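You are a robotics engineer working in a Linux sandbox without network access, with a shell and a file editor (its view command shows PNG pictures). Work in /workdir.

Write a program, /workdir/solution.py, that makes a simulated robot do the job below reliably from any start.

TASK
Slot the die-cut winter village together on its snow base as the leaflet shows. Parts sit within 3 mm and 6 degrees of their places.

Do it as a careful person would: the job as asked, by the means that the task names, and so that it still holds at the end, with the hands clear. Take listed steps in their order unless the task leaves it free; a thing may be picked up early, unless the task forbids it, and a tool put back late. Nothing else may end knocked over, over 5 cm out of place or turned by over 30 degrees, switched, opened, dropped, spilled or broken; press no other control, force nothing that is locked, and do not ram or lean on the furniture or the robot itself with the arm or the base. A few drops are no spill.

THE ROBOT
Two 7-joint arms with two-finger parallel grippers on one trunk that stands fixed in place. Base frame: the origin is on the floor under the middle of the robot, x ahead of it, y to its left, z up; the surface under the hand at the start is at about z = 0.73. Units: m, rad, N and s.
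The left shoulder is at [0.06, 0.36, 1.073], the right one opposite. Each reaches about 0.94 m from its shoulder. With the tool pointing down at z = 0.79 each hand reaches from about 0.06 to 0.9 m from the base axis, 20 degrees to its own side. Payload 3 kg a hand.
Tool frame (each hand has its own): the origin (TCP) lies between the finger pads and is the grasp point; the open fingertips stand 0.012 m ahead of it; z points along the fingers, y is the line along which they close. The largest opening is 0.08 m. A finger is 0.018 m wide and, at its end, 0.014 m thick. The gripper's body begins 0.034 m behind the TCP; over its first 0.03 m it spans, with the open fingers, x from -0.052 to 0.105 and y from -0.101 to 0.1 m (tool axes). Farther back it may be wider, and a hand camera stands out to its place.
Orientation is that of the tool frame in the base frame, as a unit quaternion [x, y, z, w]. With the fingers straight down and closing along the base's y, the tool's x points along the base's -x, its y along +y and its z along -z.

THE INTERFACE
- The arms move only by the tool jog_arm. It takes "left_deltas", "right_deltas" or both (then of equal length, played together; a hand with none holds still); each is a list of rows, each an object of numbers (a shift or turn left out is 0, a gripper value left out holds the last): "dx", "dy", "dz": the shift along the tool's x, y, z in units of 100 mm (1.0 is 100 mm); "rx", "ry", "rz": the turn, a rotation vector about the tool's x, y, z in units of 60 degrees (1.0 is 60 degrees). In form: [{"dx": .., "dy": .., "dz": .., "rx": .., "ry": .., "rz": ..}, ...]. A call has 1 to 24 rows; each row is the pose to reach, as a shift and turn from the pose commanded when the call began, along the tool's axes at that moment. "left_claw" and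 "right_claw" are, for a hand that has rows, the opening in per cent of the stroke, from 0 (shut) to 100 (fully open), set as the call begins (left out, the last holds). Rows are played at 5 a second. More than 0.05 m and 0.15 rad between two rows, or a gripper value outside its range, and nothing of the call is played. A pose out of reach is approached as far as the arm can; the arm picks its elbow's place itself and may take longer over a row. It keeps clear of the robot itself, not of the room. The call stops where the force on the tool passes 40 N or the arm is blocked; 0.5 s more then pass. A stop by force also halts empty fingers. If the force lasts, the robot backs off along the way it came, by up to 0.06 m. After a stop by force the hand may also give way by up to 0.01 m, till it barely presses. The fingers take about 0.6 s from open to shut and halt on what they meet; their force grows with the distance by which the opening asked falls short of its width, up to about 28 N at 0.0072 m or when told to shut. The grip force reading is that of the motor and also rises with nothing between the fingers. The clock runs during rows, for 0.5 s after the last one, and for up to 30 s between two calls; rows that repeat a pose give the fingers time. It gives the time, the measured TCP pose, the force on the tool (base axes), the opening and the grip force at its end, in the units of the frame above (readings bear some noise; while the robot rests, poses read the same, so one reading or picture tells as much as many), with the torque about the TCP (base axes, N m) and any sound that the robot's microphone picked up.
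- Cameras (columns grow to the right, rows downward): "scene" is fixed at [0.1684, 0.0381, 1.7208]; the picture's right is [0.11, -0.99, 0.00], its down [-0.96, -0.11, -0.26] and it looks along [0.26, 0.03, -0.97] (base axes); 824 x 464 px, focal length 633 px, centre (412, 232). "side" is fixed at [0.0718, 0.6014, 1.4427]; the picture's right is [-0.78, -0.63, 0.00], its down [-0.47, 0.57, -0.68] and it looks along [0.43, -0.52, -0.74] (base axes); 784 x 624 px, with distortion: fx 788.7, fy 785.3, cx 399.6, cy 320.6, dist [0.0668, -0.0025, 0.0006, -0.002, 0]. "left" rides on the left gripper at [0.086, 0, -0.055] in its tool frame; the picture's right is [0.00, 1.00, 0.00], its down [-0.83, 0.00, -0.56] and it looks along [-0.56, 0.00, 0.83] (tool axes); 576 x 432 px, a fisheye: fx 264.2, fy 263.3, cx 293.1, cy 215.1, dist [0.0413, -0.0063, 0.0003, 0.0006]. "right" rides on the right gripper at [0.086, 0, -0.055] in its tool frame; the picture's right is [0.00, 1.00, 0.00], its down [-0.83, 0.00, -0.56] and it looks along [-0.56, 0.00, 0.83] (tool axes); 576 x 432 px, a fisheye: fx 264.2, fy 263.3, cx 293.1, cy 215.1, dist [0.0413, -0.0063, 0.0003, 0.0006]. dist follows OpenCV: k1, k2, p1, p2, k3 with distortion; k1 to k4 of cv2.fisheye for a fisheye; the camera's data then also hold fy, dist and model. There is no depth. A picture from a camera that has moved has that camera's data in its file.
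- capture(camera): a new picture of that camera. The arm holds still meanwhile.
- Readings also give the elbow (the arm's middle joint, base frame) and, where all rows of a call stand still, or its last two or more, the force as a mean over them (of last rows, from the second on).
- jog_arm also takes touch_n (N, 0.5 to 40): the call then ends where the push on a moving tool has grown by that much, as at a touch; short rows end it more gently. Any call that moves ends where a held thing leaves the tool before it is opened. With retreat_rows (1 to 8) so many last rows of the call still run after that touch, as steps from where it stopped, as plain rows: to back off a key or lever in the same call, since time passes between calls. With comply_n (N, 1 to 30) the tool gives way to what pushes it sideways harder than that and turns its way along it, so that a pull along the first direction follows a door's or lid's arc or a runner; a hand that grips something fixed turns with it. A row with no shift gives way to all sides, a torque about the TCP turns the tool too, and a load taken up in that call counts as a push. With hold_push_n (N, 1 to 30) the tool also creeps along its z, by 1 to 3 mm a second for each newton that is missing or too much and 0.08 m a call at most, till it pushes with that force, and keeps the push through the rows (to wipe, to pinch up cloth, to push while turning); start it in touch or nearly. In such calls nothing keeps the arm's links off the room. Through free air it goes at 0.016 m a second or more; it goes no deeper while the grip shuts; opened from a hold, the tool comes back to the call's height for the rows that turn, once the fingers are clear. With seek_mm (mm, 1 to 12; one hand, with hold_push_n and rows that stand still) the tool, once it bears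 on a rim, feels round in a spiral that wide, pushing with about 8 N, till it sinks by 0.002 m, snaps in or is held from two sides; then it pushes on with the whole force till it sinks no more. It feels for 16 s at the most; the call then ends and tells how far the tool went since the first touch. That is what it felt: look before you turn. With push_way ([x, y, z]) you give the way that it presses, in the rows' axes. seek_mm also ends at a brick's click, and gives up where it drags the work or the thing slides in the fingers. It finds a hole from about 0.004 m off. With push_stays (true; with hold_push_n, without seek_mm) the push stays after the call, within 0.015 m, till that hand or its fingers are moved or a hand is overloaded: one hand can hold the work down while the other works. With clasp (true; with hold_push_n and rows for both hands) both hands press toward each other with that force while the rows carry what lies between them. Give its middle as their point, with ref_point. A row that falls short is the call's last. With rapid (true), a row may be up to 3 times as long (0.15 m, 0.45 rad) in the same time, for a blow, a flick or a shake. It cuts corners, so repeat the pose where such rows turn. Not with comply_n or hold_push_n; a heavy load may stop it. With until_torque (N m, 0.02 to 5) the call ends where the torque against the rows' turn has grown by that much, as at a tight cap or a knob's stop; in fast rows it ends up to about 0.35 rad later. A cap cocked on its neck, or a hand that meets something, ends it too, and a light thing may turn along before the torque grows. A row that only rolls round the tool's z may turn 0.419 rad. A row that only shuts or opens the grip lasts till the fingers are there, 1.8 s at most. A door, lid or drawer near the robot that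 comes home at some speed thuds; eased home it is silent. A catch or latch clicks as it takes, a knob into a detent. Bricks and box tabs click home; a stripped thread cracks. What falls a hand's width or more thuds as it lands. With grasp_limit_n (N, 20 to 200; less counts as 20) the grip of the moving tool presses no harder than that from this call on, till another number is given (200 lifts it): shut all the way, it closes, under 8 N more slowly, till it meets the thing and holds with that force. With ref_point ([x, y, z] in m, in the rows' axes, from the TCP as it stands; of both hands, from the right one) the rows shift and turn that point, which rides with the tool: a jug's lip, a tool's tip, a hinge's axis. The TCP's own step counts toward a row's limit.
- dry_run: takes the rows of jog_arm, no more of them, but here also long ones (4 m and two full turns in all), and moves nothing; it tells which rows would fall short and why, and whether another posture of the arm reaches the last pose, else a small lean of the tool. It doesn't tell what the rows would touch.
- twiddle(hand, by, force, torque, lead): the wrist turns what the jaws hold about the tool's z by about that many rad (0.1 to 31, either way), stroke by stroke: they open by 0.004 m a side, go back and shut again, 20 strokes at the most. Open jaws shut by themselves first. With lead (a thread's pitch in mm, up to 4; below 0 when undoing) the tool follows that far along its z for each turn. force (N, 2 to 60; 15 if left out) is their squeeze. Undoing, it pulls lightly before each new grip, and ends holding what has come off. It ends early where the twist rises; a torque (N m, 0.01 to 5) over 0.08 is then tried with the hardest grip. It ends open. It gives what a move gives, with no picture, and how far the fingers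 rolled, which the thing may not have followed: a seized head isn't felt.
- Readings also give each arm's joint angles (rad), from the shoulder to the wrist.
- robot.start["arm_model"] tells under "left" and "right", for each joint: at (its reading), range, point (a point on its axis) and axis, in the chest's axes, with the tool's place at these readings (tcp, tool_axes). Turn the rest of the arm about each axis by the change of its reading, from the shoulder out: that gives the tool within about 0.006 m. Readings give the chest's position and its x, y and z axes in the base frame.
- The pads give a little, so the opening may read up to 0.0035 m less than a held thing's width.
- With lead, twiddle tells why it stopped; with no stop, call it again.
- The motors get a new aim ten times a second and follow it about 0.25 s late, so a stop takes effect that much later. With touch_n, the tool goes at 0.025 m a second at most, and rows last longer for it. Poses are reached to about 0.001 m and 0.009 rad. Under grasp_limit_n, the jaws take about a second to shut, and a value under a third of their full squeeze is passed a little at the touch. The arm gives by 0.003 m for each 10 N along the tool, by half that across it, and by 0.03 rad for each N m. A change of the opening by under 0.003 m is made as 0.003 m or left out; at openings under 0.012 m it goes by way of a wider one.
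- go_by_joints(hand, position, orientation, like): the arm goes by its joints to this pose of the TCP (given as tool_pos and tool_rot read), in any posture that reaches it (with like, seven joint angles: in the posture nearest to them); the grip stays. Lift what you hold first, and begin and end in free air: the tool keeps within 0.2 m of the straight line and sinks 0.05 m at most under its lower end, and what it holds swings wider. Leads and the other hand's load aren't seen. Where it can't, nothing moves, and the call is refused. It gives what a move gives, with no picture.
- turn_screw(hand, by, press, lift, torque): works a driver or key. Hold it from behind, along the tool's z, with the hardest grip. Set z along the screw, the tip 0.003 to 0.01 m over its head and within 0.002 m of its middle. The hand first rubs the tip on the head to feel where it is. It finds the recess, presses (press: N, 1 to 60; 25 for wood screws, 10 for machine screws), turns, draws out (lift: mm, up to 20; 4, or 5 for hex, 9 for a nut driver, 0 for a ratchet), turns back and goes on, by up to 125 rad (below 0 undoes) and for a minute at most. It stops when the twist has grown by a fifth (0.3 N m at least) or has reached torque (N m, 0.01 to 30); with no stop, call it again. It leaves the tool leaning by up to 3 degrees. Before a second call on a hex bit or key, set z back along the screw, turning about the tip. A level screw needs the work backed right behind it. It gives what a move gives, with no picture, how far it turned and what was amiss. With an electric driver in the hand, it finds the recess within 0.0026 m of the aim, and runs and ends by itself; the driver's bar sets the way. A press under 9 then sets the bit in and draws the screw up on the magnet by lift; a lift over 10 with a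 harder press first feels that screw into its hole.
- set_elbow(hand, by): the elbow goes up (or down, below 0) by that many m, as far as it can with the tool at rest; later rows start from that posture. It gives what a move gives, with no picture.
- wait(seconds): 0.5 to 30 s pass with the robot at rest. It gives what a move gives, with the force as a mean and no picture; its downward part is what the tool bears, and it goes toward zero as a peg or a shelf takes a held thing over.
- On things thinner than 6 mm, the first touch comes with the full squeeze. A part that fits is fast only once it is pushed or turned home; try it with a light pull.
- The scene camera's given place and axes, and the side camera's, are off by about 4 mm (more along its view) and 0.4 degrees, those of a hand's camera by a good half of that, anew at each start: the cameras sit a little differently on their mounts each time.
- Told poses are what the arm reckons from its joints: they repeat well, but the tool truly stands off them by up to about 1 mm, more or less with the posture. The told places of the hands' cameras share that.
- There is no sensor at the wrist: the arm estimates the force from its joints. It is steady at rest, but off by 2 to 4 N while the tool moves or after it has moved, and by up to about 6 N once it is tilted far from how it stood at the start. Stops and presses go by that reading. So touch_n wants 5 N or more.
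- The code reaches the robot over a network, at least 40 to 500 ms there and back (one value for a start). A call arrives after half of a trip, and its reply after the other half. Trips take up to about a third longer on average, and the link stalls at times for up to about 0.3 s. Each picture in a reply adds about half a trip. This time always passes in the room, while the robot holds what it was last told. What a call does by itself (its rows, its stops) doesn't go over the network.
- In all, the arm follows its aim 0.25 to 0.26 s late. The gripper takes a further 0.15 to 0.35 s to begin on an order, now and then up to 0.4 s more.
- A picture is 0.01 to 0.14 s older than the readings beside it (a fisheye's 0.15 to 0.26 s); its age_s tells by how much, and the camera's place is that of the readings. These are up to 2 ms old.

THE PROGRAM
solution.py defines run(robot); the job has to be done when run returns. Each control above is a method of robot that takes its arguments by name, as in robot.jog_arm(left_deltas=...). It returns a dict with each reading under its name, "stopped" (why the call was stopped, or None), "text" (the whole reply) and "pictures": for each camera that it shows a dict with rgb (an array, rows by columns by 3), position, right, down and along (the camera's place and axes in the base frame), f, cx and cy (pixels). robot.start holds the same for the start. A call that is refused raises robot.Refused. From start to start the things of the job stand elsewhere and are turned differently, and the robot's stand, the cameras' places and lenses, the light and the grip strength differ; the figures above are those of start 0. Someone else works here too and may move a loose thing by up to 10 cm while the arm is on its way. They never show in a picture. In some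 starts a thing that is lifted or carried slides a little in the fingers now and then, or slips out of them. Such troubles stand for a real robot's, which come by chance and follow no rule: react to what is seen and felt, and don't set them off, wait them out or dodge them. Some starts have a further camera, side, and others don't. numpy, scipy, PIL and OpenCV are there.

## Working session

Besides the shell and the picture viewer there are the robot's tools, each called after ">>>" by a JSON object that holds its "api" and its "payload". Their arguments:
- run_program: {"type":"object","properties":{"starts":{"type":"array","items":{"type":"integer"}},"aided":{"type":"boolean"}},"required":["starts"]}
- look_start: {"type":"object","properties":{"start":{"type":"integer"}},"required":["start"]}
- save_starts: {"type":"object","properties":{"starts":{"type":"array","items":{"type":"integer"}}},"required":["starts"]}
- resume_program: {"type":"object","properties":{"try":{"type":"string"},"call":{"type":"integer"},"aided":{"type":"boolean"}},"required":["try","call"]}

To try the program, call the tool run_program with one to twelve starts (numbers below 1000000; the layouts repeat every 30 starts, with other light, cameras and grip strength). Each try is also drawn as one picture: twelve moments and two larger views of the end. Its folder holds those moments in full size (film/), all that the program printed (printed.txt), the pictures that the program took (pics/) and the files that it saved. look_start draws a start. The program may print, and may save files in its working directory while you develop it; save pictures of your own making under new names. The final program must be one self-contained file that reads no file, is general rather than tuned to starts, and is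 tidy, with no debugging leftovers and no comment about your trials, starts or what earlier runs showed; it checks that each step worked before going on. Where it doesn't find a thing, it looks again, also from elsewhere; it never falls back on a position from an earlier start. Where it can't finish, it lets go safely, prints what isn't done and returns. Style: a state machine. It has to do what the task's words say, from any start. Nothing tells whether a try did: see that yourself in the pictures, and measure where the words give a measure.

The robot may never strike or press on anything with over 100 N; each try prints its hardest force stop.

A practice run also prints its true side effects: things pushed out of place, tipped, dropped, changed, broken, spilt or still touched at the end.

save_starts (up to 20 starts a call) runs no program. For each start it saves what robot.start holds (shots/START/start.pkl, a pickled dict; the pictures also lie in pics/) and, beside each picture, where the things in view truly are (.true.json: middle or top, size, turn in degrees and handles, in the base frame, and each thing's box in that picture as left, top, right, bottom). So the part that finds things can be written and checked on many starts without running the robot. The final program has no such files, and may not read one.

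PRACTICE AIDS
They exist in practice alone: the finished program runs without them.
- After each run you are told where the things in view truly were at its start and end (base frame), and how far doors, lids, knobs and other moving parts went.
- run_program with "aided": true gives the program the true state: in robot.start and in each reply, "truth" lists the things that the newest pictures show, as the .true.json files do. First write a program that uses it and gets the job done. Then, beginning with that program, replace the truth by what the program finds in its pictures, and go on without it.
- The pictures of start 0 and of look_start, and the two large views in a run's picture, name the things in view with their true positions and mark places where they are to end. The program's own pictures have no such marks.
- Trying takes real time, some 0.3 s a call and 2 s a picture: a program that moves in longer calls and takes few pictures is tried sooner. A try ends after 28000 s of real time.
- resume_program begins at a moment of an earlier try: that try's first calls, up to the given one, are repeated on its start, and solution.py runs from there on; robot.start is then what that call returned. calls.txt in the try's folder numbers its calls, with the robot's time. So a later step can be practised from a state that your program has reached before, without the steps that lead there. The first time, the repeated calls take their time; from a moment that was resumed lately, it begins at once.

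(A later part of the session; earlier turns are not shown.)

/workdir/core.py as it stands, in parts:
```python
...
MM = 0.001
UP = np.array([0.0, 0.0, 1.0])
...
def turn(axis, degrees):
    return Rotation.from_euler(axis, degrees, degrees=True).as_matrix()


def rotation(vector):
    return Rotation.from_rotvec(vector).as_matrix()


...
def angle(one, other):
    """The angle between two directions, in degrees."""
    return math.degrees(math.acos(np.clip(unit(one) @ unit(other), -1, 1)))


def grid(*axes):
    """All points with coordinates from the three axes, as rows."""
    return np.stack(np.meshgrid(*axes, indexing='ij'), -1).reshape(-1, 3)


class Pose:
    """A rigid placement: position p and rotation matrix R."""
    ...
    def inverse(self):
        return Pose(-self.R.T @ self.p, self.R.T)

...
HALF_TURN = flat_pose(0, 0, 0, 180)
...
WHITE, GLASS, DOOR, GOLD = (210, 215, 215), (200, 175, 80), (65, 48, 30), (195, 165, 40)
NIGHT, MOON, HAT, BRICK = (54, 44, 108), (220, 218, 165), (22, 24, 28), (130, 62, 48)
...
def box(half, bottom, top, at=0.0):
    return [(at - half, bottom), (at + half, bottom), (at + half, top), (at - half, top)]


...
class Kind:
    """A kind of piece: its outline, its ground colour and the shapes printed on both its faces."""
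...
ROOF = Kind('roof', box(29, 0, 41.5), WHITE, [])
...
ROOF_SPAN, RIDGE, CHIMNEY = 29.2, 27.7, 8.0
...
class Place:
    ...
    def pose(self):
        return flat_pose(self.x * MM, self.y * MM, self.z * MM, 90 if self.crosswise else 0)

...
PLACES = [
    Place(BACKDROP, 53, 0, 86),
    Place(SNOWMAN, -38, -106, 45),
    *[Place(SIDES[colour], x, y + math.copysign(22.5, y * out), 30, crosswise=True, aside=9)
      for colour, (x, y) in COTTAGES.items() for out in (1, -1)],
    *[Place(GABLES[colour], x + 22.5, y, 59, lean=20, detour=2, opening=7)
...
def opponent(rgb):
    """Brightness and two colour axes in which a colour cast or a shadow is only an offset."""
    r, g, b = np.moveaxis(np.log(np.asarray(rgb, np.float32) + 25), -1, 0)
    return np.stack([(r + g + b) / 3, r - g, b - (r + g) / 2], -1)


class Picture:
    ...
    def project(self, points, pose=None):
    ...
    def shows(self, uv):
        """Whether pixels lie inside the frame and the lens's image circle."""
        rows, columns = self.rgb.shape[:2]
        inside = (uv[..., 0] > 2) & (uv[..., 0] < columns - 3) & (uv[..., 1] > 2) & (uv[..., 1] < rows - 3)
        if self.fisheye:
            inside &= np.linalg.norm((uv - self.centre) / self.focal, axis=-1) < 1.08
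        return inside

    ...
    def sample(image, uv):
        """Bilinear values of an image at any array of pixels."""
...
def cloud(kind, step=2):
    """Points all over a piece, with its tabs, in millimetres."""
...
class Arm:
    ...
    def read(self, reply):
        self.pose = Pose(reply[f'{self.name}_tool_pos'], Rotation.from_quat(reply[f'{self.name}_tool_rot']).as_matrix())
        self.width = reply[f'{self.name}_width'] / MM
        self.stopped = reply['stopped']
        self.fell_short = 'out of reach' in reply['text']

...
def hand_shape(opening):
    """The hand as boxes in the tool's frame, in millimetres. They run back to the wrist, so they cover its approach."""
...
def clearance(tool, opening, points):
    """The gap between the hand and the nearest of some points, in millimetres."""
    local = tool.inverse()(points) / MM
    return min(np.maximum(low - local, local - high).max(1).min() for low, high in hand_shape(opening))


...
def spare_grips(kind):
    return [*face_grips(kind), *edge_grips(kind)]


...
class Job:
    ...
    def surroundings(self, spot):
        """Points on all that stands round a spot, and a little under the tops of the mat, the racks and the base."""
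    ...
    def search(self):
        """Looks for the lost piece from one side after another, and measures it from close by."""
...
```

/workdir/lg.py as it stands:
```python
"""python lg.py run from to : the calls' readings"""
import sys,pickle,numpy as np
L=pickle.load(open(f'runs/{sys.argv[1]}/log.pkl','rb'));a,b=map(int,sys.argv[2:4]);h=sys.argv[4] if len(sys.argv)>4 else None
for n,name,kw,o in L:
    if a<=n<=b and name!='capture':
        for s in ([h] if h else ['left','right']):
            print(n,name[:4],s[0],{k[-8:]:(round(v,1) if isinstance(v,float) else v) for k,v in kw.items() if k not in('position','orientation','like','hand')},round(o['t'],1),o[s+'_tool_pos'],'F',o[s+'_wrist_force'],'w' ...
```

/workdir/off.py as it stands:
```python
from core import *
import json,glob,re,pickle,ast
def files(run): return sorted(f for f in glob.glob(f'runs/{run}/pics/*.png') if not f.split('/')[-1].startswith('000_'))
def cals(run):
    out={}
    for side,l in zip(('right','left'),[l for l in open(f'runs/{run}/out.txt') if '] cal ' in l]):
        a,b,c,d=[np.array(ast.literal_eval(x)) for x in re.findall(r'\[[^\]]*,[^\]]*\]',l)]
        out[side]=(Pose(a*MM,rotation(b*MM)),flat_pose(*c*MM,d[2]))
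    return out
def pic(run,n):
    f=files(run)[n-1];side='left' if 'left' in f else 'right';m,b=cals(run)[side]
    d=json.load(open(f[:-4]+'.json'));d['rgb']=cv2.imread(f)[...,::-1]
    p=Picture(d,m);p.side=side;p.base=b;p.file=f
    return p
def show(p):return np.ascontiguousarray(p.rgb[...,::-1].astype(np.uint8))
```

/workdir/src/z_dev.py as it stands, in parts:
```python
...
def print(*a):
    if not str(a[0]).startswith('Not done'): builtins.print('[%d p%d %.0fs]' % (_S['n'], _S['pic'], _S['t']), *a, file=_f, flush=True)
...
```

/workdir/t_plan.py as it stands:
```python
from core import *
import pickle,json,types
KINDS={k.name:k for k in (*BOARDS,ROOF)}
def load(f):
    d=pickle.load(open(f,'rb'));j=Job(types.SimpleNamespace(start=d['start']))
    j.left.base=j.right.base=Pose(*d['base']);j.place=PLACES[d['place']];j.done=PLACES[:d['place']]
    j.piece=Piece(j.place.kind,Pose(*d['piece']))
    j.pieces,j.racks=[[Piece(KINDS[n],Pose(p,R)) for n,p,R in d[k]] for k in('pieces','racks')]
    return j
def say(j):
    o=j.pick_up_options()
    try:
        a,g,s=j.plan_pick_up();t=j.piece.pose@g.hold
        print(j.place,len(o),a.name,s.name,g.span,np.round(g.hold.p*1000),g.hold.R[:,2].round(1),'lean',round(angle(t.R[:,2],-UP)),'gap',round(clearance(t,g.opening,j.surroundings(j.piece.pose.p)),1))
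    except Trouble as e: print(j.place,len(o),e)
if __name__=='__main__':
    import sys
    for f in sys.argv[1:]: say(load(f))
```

View /tmp/a.png

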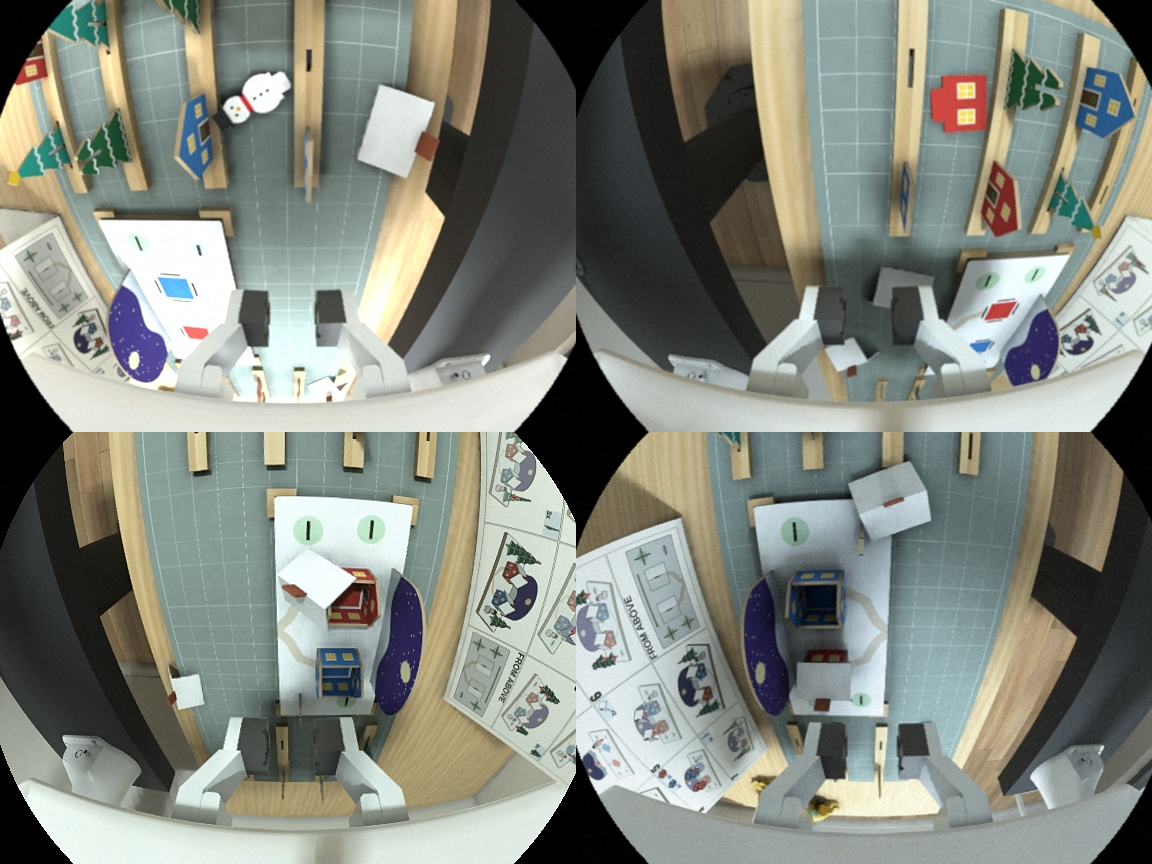

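```bash
cd /workdir && ls runs/022_start{0,16}/plan*; cat > t_why.py <<'E'
from t_plan import *
import sys
for f in sys.argv[1:]:
    j=load(f);kind,pose=j.piece.kind,j.piece.pose
    points, own = j.surroundings(pose(kind.middle)), pose(cloud(kind) * MM)
    R=[]
    for grip in spare_grips(kind):
        tool=pose@grip.hold;lean=angle(tool.R[:,2],-UP)
        if lean>55:continue
        local=tool.inverse()(points)/MM
        g=[np.maximum(lo-local,local-hi).max(1) for lo,hi in hand_shape(grip.opening)]
        k=int(np.argmin([x.min() for x in g]));i=g[k].argmin()
        R.append((g[k][i],k,np.round(points[i]*1000),grip.span,round(lean),np.round(grip.hold.p*1000),grip.hold.R[:,2].round(1),round(clearance(tool,grip.opening,own),1)))
    print(f,np.round(pose(kind.middle)*1000),pose.R[:,0].round(2),[(p.kind.name,np.round(p.pose.p[:2]*1000)) for p in j.pieces if np.linalg.norm(p.pose.p-pose.p)<.1])
    for r in sorted(R,key=first)[::-1][:6]:print('  ',round(r[0],1),*r[1:])
E
python t_why.py runs/022_start0/plan091.pkl runs/022_start16/plan114.pkl
```

```text
runs/022_start0/plan091.pkl
runs/022_start0/plan103.pkl
runs/022_start0/plan115.pkl
runs/022_start0/plan127.pkl
runs/022_start0/plan139.pkl
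runs/022_start0/plan151.pkl
runs/022_start0/plan163.pkl
runs/022_start16/plan114.pkl
runs/022_start16/plan126.pkl
runs/022_start16/plan138.pkl
runs/022_start16/plan150.pkl
runs/022_start16/plan162.pkl
runs/022_start16/plan174.pkl
runs/022_start16/plan186.pkl
runs/022_start0/plan091.pkl [ -94. -233.   -2.] [-0.67  0.68  0.3 ] [('red side', array([-136., -327.])), ('blue side', array([-136., -196.])), ('blue gable', array([ -66., -219.])), ('forked fir half', array([ -65., -305.]))]
   -6.8 0 [-133. -257.   -8.] 56.0 20 [10.  6. 20.] [-0.5 -0.9  0. ] 4.5
   -7.3 0 [-130. -260.   -8.] 56.0 20 [ 5.  6. 20.] [-0.5 -0.9  0. ] 4.5
   -7.3 6 [   5. -299.   60.] 3.0 18 [ 0. 10. 33.] [ 0.  -1.  -0.3] 5.5
   -7.3 6 [   5. -299.   60.] 3.0 18 [ 0. 10. 33.] [ 0.  -1.  -0.3] 10.0
   -7.3 6 [   5. -299.   60.] 3.0 18 [ 0. 10. 33.] [ 0.  -1.  -0.3] 5.5
   -7.3 6 [   5. -299.   60.] 3.0 18 [ 0. 10. 33.] [ 0.  -1.  -0.3] 10.0
runs/022_start16/plan114.pkl [-94. 283. -10.] [-0. -0.  1.] [('blue side', array([-135.,  219.])), ('red gable', array([-65., 219.])), ('forked fir half', array([-65., 305.]))]
   1.3 6 [-65. 210.  46.] 41.0 24 [12.  0. 18.] [-0.9  0.   0.4] 4.5
   -0.5 8 [-227.  238.   61.] 41.0 24 [12.  0. 18.] [-0.9  0.   0.4] 4.5
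   -1.0 7 [-65. 299.  54.] 41.0 12 [11.  0.  6.] [-1.   0.   0.2] 4.5
   -1.2 0 [-88. 247. -16.] 41.0 24 [ 6.  0. 18.] [-0.9  0.   0.4] 4.5
   -1.5 6 [-135.  240.   30.] 41.0 12 [5. 0. 6.] [-1.   0.   0.2] 4.5
   -1.7 7 [-65. 299.  54.] 41.0 12 [11.  0. 11.] [-1.   0.   0.2] 4.5
```

```bash
cd /workdir && python lg.py 022_start3 183 187 left | cut -c1-150; python lg.py 022_start3 201 204 left | cut -c1-150;python lg.py 022_start3 244 247 left | cut -c1-150; python lg.py 022_start3 263 270 left | cut -c1-150; python lg.py 022_start1 178 186 right | cut -c1-150;  python lg.py 022_start27 240 266 | grep -v "^2[45][0-9] jog_ r {} .* w 0.0[12]" | cut -c1-190 | head -50; grep -A12 '\[279 ' runs/022_start27/out.txt | cut -c1-170
```

```text
183 jog_ l {'touch_n': 8.0} 340.2 [0.4399, 0.1929, 0.7608] F [-1.4, 0.2, 0.2] w 0.0504 stopped in row 10 (left hand): the force on the tool changed by
184 jog_ l {'eft_claw': 0.0} 342.1 [0.4399, 0.193, 0.7608] F [-1.3, 0.2, 0.0] w 0.0398 
185 jog_ l {} 343.5 [0.4398, 0.1927, 0.7727] F [-0.7, 0.5, -1.7] w 0.0398 
186 jog_ l {} 345.8 [0.4394, 0.1927, 0.9885] F [-1.6, 0.5, -2.2] w 0.0398 
187 go_b l {} 349.4 [0.4213, 0.1785, 0.9683] F [-1.5, 0.5, -2.2] w 0.0 stopped (left hand): the held thing left the tool; the commanded pose 
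201 jog_ l {'touch_n': 8.0} 395.5 [0.4123, 0.1832, 0.771] F [-0.5, 0.6, -1.3] w 0.043 
202 jog_ l {'eft_claw': 0.0} 397.9 [0.4128, 0.1831, 0.7705] F [-2.1, 1.6, -1.5] w 0.023 
203 jog_ l {} 399.3 [0.4128, 0.1834, 0.7824] F [-2.8, -0.5, -2.8] w 0.023 
204 jog_ l {} 401.2 [0.4408, 0.1768, 0.9876] F [-1.6, 1.3, -2.7] w 0.0 stopped in row 8 (left hand): the held thing left the tool; the comman
244 jog_ l {'eft_claw': np.float64(62.5)} 518.5 [0.4306, -0.0064, 0.7827] F [-1.2, -0.7, 0.1] w 0.0499 
245 jog_ l {'touch_n': 8.0} 521.0 [0.4303, -0.0064, 0.7592] F [-1.9, 0.8, 6.1] w 0.0501 
246 jog_ l {'eft_claw': 0.0} 523.2 [0.4302, -0.0073, 0.7593] F [-2.4, -0.9, 5.8] w 0.0 
247 jog_ l {'eft_claw': 15.0} 526.0 [0.4302, -0.0071, 0.7593] F [-0.6, -0.1, 0.6] w 0.012 
263 jog_ l {'eft_claw': np.float64(41.2)} 576.9 [0.4198, -0.0942, 0.784] F [-0.2, 0.0, -0.9] w 0.0329 
264 jog_ l {'touch_n': 8.0} 579.4 [0.4254, -0.0946, 0.7609] F [-1.7, 1.6, 3.8] w 0.0329 
265 jog_ l {'eft_claw': 0.0} 581.4 [0.4255, -0.0948, 0.7609] F [-1.7, 2.0, 4.1] w 0.023 
266 jog_ l {} 583.5 [0.4252, -0.0949, 0.7711] F [-1.6, 0.7, -1.9] w 0.023 
267 jog_ l {} 585.8 [0.4248, -0.0949, 0.9886] F [-1.5, -0.4, -0.9] w 0.023 
268 go_b l {} 588.3 [0.4404, 0.1427, 0.9879] F [-1.1, -1.2, -1.9] w 0.023 
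269 go_b l {} 591.2 [0.4402, 0.1425, 0.9878] F [-1.5, -0.9, -1.3] w 0.023 
270 jog_ l {} 593.1 [0.4396, 0.0018, 0.9686] F [-0.5, 0.8, -1.0] w 0.023 
178 jog_ r {'ght_claw': np.float64(41.2)} 378.5 [0.3868, 0.0089, 0.783] F [-1.4, 0.7, 0.9] w 0.0325 
179 jog_ r {'touch_n': 8.0} 381.3 [0.3864, 0.0092, 0.7592] F [-0.9, 0.5, 3.0] w 0.0325 
180 jog_ r {'ght_claw': 0.0} 383.4 [0.3863, 0.0095, 0.7592] F [-1.3, 0.1, 2.2] w 0.0228 
181 jog_ r {} 385.0 [0.3868, 0.0092, 0.7698] F [-1.0, 0.8, -0.5] w 0.0228 
182 jog_ r {} 387.5 [0.3871, 0.0088, 0.9884] F [-2.3, 1.0, -0.2] w 0.0228 
183 go_b r {} 390.0 [0.4405, -0.1373, 0.9881] F [-0.7, 0.7, -0.9] w 0.0228 
184 go_b r {} 392.3 [0.4405, -0.1372, 0.9881] F [-2.1, -1.1, -1.7] w 0.0228 
185 jog_ r {} 394.2 [0.4401, 0.0029, 0.9679] F [-1.9, 1.5, -0.3] w 0.0228 
186 jog_ r {'eft_claw': 25.0} 396.1 [0.4402, 0.0028, 0.9679] F [-0.7, 1.8, -1.0] w 0.0228 
240 jog_ l {} 474.4 [0.4349, 0.025, 0.7596] F [0.0, 1.3, 1.8] w 0.0631 
241 jog_ l {'eft_claw': np.float64(85.6)} 476.3 [0.4349, 0.025, 0.7596] F [0.0, 1.2, 1.5] w 0.068 
241 jog_ r {'eft_claw': np.float64(85.6)} 476.3 [0.5698, -0.3492, 1.1237] F [0.4, -0.2, 2.0] w 0.0123 
243 jog_ l {'eft_claw': 92.5} 478.2 [0.4349, 0.025, 0.7596] F [0.0, 1.2, 1.6] w 0.074 
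243 jog_ r {'eft_claw': 92.5} 478.2 [0.5698, -0.3492, 1.1237] F [0.3, -0.1, 2.1] w 0.0123 
244 jog_ l {} 480.0 [0.4343, 0.0252, 0.889] F [-0.6, 0.0, 0.2] w 0.074 
245 jog_ l {} 481.4 [0.4345, 0.025, 0.969] F [0.0, 1.0, -0.2] w 0.074 
246 go_b l {} 483.6 [0.5691, 0.5596, 1.1239] F [-0.5, 0.3, 1.2] w 0.074 
246 go_b r {} 483.6 [0.57, -0.3488, 1.1237] F [0.8, 0.4, 1.3] w 0.0123 
247 go_b l {} 485.1 [0.5694, 0.5593, 1.1233] F [0.5, 0.9, 2.4] w 0.074 
247 go_b r {} 485.1 [0.581, -0.1634, 0.9687] F [1.6, -0.4, 1.9] w 0.0123 
248 jog_ l {'ght_claw': 25.0} 486.5 [0.5698, 0.5598, 1.1232] F [0.3, -0.4, 0.9] w 0.074 
248 jog_ r {'ght_claw': 25.0} 486.5 [0.5811, -0.1634, 0.881] F [0.7, -0.5, 1.8] w 0.0203 
250 jog_ l {'ght_claw': np.float64(25.0)} 488.8 [0.5698, 0.5595, 1.1234] F [-0.4, 0.0, 2.7] w 0.074 
250 jog_ r {'ght_claw': np.float64(25.0)} 488.8 [0.6604, -0.2087, 0.8392] F [1.1, 0.6, 2.7] w 0.0203 
251 jog_ l {'touch_n': 8.0} 491.4 [0.5698, 0.5595, 1.1234] F [-0.4, -0.3, 1.8] w 0.074 
251 jog_ r {'touch_n': 8.0} 491.4 [0.6602, -0.1996, 0.8149] F [1.3, -0.1, 2.6] w 0.0203 
252 jog_ l {'ght_claw': 0.0} 493.4 [0.5699, 0.5595, 1.1233] F [-0.3, -0.3, 1.8] w 0.074 
252 jog_ r {'ght_claw': 0.0} 493.4 [0.6605, -0.1997, 0.8159] F [0.8, -0.2, 3.1] w 0.002 
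253 jog_ l {} 494.8 [0.5699, 0.5594, 1.1233] F [-0.3, -0.3, 1.7] w 0.074 
253 jog_ r {} 494.8 [0.6606, -0.2, 0.8275] F [0.8, 0.9, 1.2] w 0.002 
254 jog_ l {} 500.1 [0.5699, 0.559, 1.1235] F [0.3, -0.7, 0.9] w 0.074 
254 jog_ r {} 500.1 [0.6231, 0.082, 0.9322] F [0.8, -0.5, 0.2] w 0.002 
255 jog_ l {} 502.1 [0.5697, 0.5592, 1.1234] F [0.7, 0.9, 1.6] w 0.074 
255 jog_ r {} 502.1 [0.6144, 0.1468, 0.9322] F [0.9, 0.1, 0.3] w 0.002 
256 jog_ l {} 503.5 [0.5698, 0.5592, 1.1235] F [-0.9, 0.5, 1.6] w 0.074 
256 jog_ r {} 503.5 [0.6131, 0.149, 0.8847] F [1.0, 1.0, 0.8] w 0.002 
257 jog_ l {} 504.7 [0.5698, 0.5592, 1.1235] F [-0.3, 0.3, 0.6] w 0.074 
257 jog_ r {} 504.7 [0.6117, 0.1478, 0.9449] F [0.2, 0.4, 1.6] w 0.002 
258 jog_ l {} 505.6 [0.5698, 0.5592, 1.1234] F [0.9, 0.9, 1.4] w 0.074 
258 jog_ r {} 505.6 [0.61, 0.146, 0.9777] F [0.6, -0.1, 1.8] w 0.002 
259 jog_ l {} 507.0 [0.5699, 0.5592, 1.1234] F [0.6, 0.6, 0.9] w 0.074 
259 jog_ r {} 507.0 [0.6097, 0.1448, 0.9877] F [0.1, 1.1, 1.8] w 0.002 
260 go_b l {} 512.0 [0.5698, 0.5591, 1.1236] F [0.3, 1.6, 2.2] w 0.074 
260 go_b r {} 512.0 [0.4353, 0.0252, 0.9889] F [1.1, -0.4, 0.9] w 0.002 
261 jog_ l {} 513.6 [0.5699, 0.5591, 1.1234] F [0.5, 1.5, 1.2] w 0.074 
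261 jog_ r {} 513.6 [0.4361, 0.0252, 0.8787] F [1.0, 0.2, 1.4] w 0.002 
262 jog_ l {'touch_n': 8.0} 517.8 [0.5699, 0.5591, 1.1235] F [0.1, 1.2, 0.4] w 0.074 stopped in row 18 (right hand): the force on the tool changed by as mu
262 jog_ r {'touch_n': 8.0} 517.8 [0.4357, 0.0251, 0.8172] F [0.1, -0.1, 1.4] w 0.002 stopped in row 18 (right hand): the force on the tool changed by as mu
263 jog_ l {} 518.8 [0.5699, 0.5592, 1.1234] F [0.2, 1.3, 0.4] w 0.074 
263 jog_ r {} 518.8 [0.4357, 0.0251, 0.8172] F [0.1, -0.1, 1.4] w 0.002 
264 jog_ l {'ght_claw': 8.8} 520.9 [0.5699, 0.5592, 1.1234] F [0.2, 1.2, 0.4] w 0.074 
264 jog_ r {'ght_claw': 8.8} 520.9 [0.4357, 0.0251, 0.8172] F [0.1, -0.1, 1.3] w 0.006 
265 jog_ l {'ght_claw': 25.0} 522.9 [0.5699, 0.5592, 1.1234] F [0.2, 1.2, 0.4] w 0.074 
265 jog_ r {'ght_claw': 25.0} 522.9 [0.4357, 0.0251, 0.8172] F [0.2, -0.1, 1.3] w 0.02 
266 jog_ l {} 524.5 [0.5699, 0.5592, 1.1234] F [0.1, 1.0, 0.4] w 0.074 
266 jog_ r {} 524.5 [0.4358, 0.0251, 0.8394] F [0.4, -0.1, 0.6] w 0.02 
[279 p48 565s]   POSTURE 0.03 left [0.43, 0.04, 0.97] q[0.56, -0.05, 0.12, 2.46, 0.25, 0.63, 2.06] elb[0.11, 0.32, 1.39]
[288 p49 584s]   track True [0.43, -0.24] -0.22 [(214, 220, 21, 193)]
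[291 p49 591s]   sink [0.2, 0.6, -0.4]
[296 p50 598s]   track True [-0.05, -0.37] -0.08 [(293, 294, 52, 241)]
[296 p50 598s]   inspect red gable at (26.5, 48) (0.84, 0.84) [0.0, -0.2, 1.5] [-0.6, -1.5, -0.0] mid [-0.7, 0.0, 1.5]
[301 p51 607s] locate blue gable at (26.5, -48) right GRASP (0.91, 1.0) moved [0.7, 0.0] yaw -179.6
[305 p51 615s]   grasp w 2.0 hold [0.0, -0.4, 59.5] F [0.2, -0.7, 1.8] q[0.17, 0.36, 0.3, 2.37, 0.66, 0.35, -1.74] elb[0.24, -0.3, 1.34]
[308 p52 620s]   track True [0.34, -0.4] -0.32 [(188, 193, 20, 168)]
[311 p52 626s]   sink [-0.1, 0.4, -0.1]
[316 p53 633s]   track True [0.09, 0.71] 0.18 [(266, 267, 54, 212)]
[316 p53 633s]   inspect blue gable at (26.5, -48) (0.85, 0.83) [0.0, -0.0, 1.5] [-0.9, 1.7, 0.0] mid [0.9, 0.4, 1.5]
[344 p59 686s] ELBOW -477.2 [0.4146, -0.2181, 0.9687] [0.389, -0.347, -0.009, 2.731, -0.003, 0.754, -1.187]
[347 p60 691s] ELBOW -477.3 [0.4148, -0.2181, 0.969] [0.389, -0.346, -0.009, 2.73, -0.005, 0.757, -1.185]
```

```bash
cd /workdir && cat > t_roof.py <<'E'
from off import *
import time,sys
PANEL_LENGTH = math.hypot(ROOF_SPAN, RIDGE)
PANEL = Kind('roof panel', box(ROOF.half, 0, PANEL_LENGTH), WHITE, [])
_P = Pose(UP * RIDGE * MM, turn('y', 90 + math.degrees(math.atan2(RIDGE, ROOF_SPAN))))
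PANELS = (_P, HALF_TURN @ _P)
CHIMNEY_MIDDLE = UP * (RIDGE + ROOF.height) / 2 * MM

def brickness(colour):
    return np.exp(-(((colour - opponent(BRICK)) / (0.7, 0.25, 0.3)) ** 2).sum(-1))

@lru_cache(maxsize=None)
def roof_probes(margin):
    """Triples of points across a roof's rims, in its frame: outside, inside and further in. The chimney's come last."""
    def rims(pose, half, low, high, count, steps):
        spread = np.linspace(-0.7, 0.7, count)
        marks = [((0, half * t, high), UP) for t in spread]
        marks += [((0, half * end, (high + low + (high - low) * t) / 2), (0, end, 0)) for end in (1, -1) for t in spread]
        return [pose((point + np.outer(steps, out)) * MM) for point, out in marks]
    probes = [probe for panel in PANELS for probe in rims(panel, PANEL.half, 0, PANEL.height, 4, margin * np.array([1, -1, -3]))]
    return np.array(probes + rims(Pose(), CHIMNEY, RIDGE, ROOF.height, 2, [margin, -min(margin,3), -6]))

def rate_roofs(pictures, turns, chimneys, margin):
    probes = roof_probes(margin) - CHIMNEY_MIDDLE
    points = chimneys[:, None, None] + np.einsum('nij,pkj->npki', turns, probes)
    rims, bricks, counts = 0, 0, 0
    for picture in pictures:
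        uv=picture.project(points)
        out, inside, further = np.moveaxis(picture.sample(picture.smooth if margin>2 else picture.colour, uv), 2, 0)
        eye = np.einsum('nji,nj->ni', turns, picture.pose.p - chimneys) + CHIMNEY_MIDDLE
        open_view = np.abs(eye[:, 0]) * RIDGE / ROOF_SPAN + eye[:, 2] - RIDGE * MM > 0
        step, noise = (np.tanh(np.linalg.norm(inside - other, axis=-1) / 0.08) for other in (out, further))
        white = np.exp(-((inside - opponent(WHITE))[..., 1:] ** 2).sum(-1) / 0.3 ** 2)
        rims += (white * (1.2 + step - noise) - 1)[:, :-6].mean(1)
        bricks += ((brickness(inside) + brickness(further)) / 2 - brickness(out))[:, -6:].mean(1) * open_view
        counts += open_view
    return (rims / len(pictures) + bricks / np.maximum(counts, 2)) / 2

def chimney_spots(pictures, ground, reach):
    axis = np.arange(-reach, reach + 1, 3)
    heights = np.arange(0, 100, 3)
    points = ground(grid(axis, axis, heights) * MM)
    votes = []
    for picture in pictures:
        uv = picture.project(points)
        votes.append(picture.sample(cv2.GaussianBlur(brickness(picture.colour).astype(np.float32), (0, 0), 2), uv) * picture.shows(uv))
    votes = np.sort(votes, 0)[::-1]
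    score = (votes[1:].sum(0)/ (len(pictures)-1)).reshape(len(axis), len(axis), -1)
    peaks = np.flatnonzero((score == maximum_filter(score, 7)) & (score > 0.1))
    peaks=peaks[np.argsort(-score.ravel()[peaks])[:8]]
    return points[peaks],score.ravel()[peaks]

TURNS = Rotation.random(2500, random_state=0).as_matrix()
def settle(pictures, turns, chimneys, margins):
    rng = np.random.default_rng(0)
    for margin in margins:
        scores = rate_roofs(pictures, turns, chimneys, margin)
        best = np.argsort(-scores)[:12]
        result = float(scores[best[0]]), Pose(chimneys[best[0]], turns[best[0]]) @ Pose(-CHIMNEY_MIDDLE)
        jitter = rng.normal(0, margin, (300, 6)) * np.linspace(0,1,300)[:,None]
        parents = np.resize(best, 300)
        turns, chimneys = turns[parents] @ rotation(jitter[:, :3] / 35), chimneys[parents] + jitter[:, 3:] * 0.6*MM
    return result

def find(pictures,ground,reach):
    spots,sc=chimney_spots(pictures,ground,reach);out=[]
    for spot,s in zip(spots,sc):
        r=settle(pictures,TURNS,np.tile(spot,(len(TURNS),1)),(5,5,4,4,3,3,2,2,1.5,1.5,1.5))
        print('  ',np.round(spot*1000),round(s,2),round(r[0],2),np.round(r[1](CHIMNEY_MIDDLE)*1000),r[1].R[:,2].round(2));out.append(r)
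    return max(out,key=first)
def draw(p,pose):
    im=cv2.resize(show(p),None,fx=2,fy=2)
    shapes=[pn(np.array([(0,*q) for q in PANEL.outline])*MM) for pn in PANELS]+[np.array([(0,*q) for q in box(CHIMNEY,RIDGE,ROOF.height)])*MM]
    for s in shapes: cv2.polylines(im,[np.round((p.project(pose(s))*2+.5)*16).astype(np.int32)],True,(255,0,255),1,cv2.LINE_AA,4)
    c=(p.project(pose(ROOF.middle))*2).astype(int);im=cv2.copyMakeBorder(im,150,150,150,150,0)
    return im[c[1]+30:c[1]+270,c[0]+30:c[0]+270]
if __name__=='__main__':
    rows=[]
    for run in ('022_start3','022_start10','022_start1'):
        l=[l for l in open(f'runs/{run}/out.txt') if 'DROP roof' in l][0];n=int(re.search(r' p(\d+)',l).group(1))+1
        spot=ast.literal_eval(l[l.rindex('['):])
        P=[pic(run,k) for k in range(n,n+(5 if run!='022_start1' else 3))];t=time.time()
        s,pose=find(P,Pose([*spot[:2],.748]),130);print(run,s,time.time()-t)
        rows.append(np.hstack([draw(p,pose) for p in (P*2)[:5]]))
    cv2.imwrite('/tmp/a.png',np.vstack(rows))
E
python t_roof.py
```

```text
   [551.  52. 760.] 0.45 0.08 [547.  47. 758.] [-0.53 -0.67  0.51]
   [545.  37. 793.] 0.4 0.14 [544.  41. 795.] [-0.21  0.96 -0.19]
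   [488.  70. 808.] 0.39 0.45 [487.  70. 805.] [-0.63  0.22  0.74]
   [539.  37. 778.] 0.38 0.14 [541.  31. 773.] [-0.22  0.89 -0.39]
   [560.  64. 781.] 0.33 0.11 [563.  65. 784.] [ 0.41 -0.91 -0.01]
   [557.  58. 808.] 0.33 0.05 [557.  55. 809.] [0.17 0.44 0.88]
   [554.  76. 763.] 0.27 0.16 [555.  75. 766.] [-0.01 -1.    0.09]
   [539.  76. 763.] 0.26 0.25 [535.  77. 766.] [ 0.91 -0.11 -0.39]
022_start3 0.4542214142636541 2.885352849960327
   [587.   7. 823.] 0.31 0.35 [586.   6. 824.] [-0.02  0.    1.  ]
   [569. -20. 769.] 0.16 0.18 [566. -15. 770.] [-0.67  0.3  -0.68]
   [587. -20. 772.] 0.15 0.19 [586. -24. 780.] [ 0.18 -0.93 -0.33]
   [572.  -2. 748.] 0.13 0.14 [572.   0. 752.] [-0.26 -0.62 -0.74]
022_start10 0.3543065720837218 1.4136581420898438
   [465.  65. 793.] 0.67 0.43 [465.  62. 794.] [ 0.61 -0.64 -0.46]
   [483.  95. 757.] 0.65 0.33 [485.  92. 759.] [ 0.05 -0.72 -0.69]
   [450.  23. 823.] 0.58 0.37 [451.  36. 822.] [ 0.94 -0.3   0.19]
   [483.  68. 757.] 0.56 0.25 [483.  72. 754.] [ 0.98 -0.19  0.03]
   [465.  32. 769.] 0.54 0.32 [466.  28. 767.] [0.17 0.1  0.98]
   [519.  77. 781.] 0.53 0.19 [518.  76. 778.] [ 0.05 -0.73 -0.68]
   [540.  98. 754.] 0.53 0.13 [536.  95. 758.] [ 0.06 -0.73 -0.68]
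   [483.  23. 790.] 0.46 0.28 [484.  25. 784.] [-0.24  0.88  0.4 ]
022_start1 0.42680302307444445 1.9049313068389893
```

View /tmp/a.png

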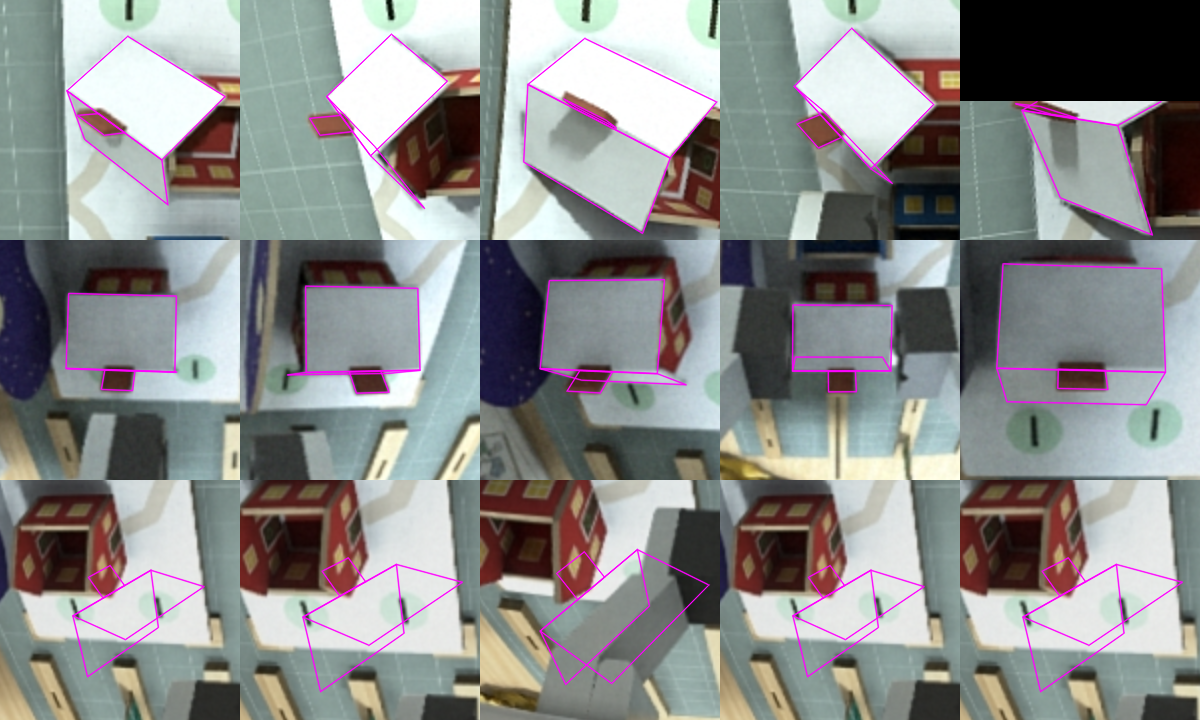

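```bash
cd /workdir && cat > t_col.py <<'E'
from t_roof import *
R=[]
for d in sorted(glob.glob('runs/016_*')+glob.glob('runs/021_*')):
    run=d[5:]
    for l in [l for l in open(d+'/out.txt') if 'inspect roof at (4, -48)' in l][:1]:
        n=int(re.search(r' p(\d+)',l).group(1));p=pic(run,n)
        pose=p.base@PLACES[11].pose
        c=p.sample(p.rgb,p.project(pose(grid([0],[-3,0,3],[33,35,37])*MM))).mean(0)
        w=np.percentile(p.rgb.reshape(-1,3),95,axis=0)
        print(run,c.round(),np.log((c[:2]+8)/(c[1:]+8)).round(2),opponent(c).round(2),'white',w.round())
E
python t_col.py
```

```text
016_start36 [149.  96.  79.] [0.41 0.18] [ 4.87  0.36 -0.33] white [255. 254. 253.]
016_start39 [104.  62.  50.] [0.46 0.2 ] [ 4.55  0.39 -0.35] white [219. 227. 233.]
016_start41 [136.  85.  72.] [0.44 0.15] [ 4.79  0.38 -0.32] white [233. 244. 247.]
016_start42 [130.  80.  64.] [0.45 0.21] [ 4.73  0.39 -0.37] white [232. 235. 233.]
016_start43 [104.  62.  47.] [0.47 0.24] [ 4.54  0.4  -0.39] white [237. 226. 218.]
016_start45 [173. 107.  89.] [0.46 0.17] [ 4.97  0.41 -0.35] white [255. 255. 255.]
021_start2 [108.  70.  58.] [0.4  0.17] [ 4.62  0.34 -0.3 ] white [249. 254. 253.]
021_start36 [164. 100.  80.] [0.47 0.2 ] [ 4.91  0.42 -0.38] white [255. 255. 255.]
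021_start38 [102.  75.  70.] [0.28 0.06] [ 4.67  0.24 -0.17] white [222. 242. 251.]
021_start43 [114.  68.  51.] [0.48 0.25] [ 4.6   0.41 -0.4 ] white [254. 247. 238.]
021_start44 [161.  96.  77.] [0.49 0.2 ] [ 4.88  0.43 -0.39] white [255. 255. 255.]
021_start7 [125.  86.  79.] [0.35 0.08] [ 4.79  0.3  -0.22] white [205. 203. 203.]
```

```bash
cd /workdir && python - <<'E'
s=open('t_roof.py').read()
s=s.replace("(colour - opponent(BRICK)) / (0.7, 0.25, 0.3)","(colour - (4.6, 0.38, -0.35)) / (0.7, 0.17, 0.22)")
s=s.replace("def chimney_spots(pictures, ground, reach):","def chimney_spots(pictures, ground, reach, taken):")
s=s.replace("(0, 0), 2), uv)","(0, 0), 1.5), uv)")
s=s.replace("score > 0.1))\n    peaks=peaks[np.argsort(-score.ravel()[peaks])[:8]]","score > 0.04))\n    peaks=[k for k in peaks[np.argsort(-score.ravel()[peaks])] if np.linalg.norm(taken-points[k],axis=1).min()>.007][:12]")
s=s.replace("def find(pictures,ground,reach):\n    spots,sc=chimney_spots(pictures,ground,reach)","def find(pictures,ground,reach,taken):\n    spots,sc=chimney_spots(pictures,ground,reach,taken)")
s=s.replace("s,pose=find(P,Pose([*spot[:2],.748]),130)","taken=np.concatenate([(P[0].base@q.pose)(cloud(q.kind,3)*MM) for q in PLACES[:11 if run=='022_start10' else 10]]);s,pose=find(P,Pose([*spot[:2],.748]),130,taken)")
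s=s.replace("(5 if run!='022_start1' else 3)","3").replace(",'022_start1')",")")
open('t_roof.py','w').write(s)
E
python t_roof.py
```

```text
   [491.  70. 805.] 0.78 0.65 [487.  70. 804.] [-0.64  0.23  0.73]
   [539.  55. 823.] 0.3 0.27 [533.  58. 820.] [ 0.89 -0.28  0.36]
   [527.  46. 796.] 0.28 0.3 [524.  55. 797.] [ 0.86 -0.5  -0.05]
   [530.  70. 808.] 0.25 0.24 [535.  71. 806.] [ 0.59 -0.81 -0.04]
   [536.  55. 811.] 0.25 0.26 [526.  57. 806.] [ 0.86 -0.43  0.29]
   [518.  79. 844.] 0.19 0.29 [514.  81. 842.] [ 0.97 -0.2  -0.17]
   [497.  43. 751.] 0.17 0.26 [498.  45. 752.] [ 0.69 -0.69  0.2 ]
   [548.  88. 820.] 0.11 0.21 [548.  88. 816.] [ 0.35 -0.9   0.25]
   [650. -74. 817.] 0.04 -0.07 [647. -73. 823.] [-0.33 -0.93 -0.19]
022_start3 0.6514913179377821 2.064188003540039
   [ 524. -182.  796.] 0.23 0.53 [ 519. -183.  793.] [-0.01 -0.03  1.  ]
   [575.  -5. 748.] 0.22 0.2 [576.  -5. 748.] [ 0.13 -0.96 -0.25]
022_start10 0.528176374219813 0.5104885101318359Traceback (most recent call last):
  File "/workdir/t_roof.py", line 84, in <module>
    rows.append(np.hstack([draw(p,pose) for p in (P*2)[:5]]))
                ~~~~~~~~~^^^^^^^^^^^^^^^^^^^^^^^^^^^^^^^^^^^
    return _nx.concatenate(arrs, 1, dtype=dtype, casting=casting)
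           ~~~~~~~~~~~~~~~^^^^^^^^^^^^^^^^^^^^^^^^^^^^^^^^^^^^^^^
ValueError: all the input array dimensions except for the concatenation axis must match exactly, but along dimension 0, the array at index 0 has size 240 and the array at index 2 has size 0
```

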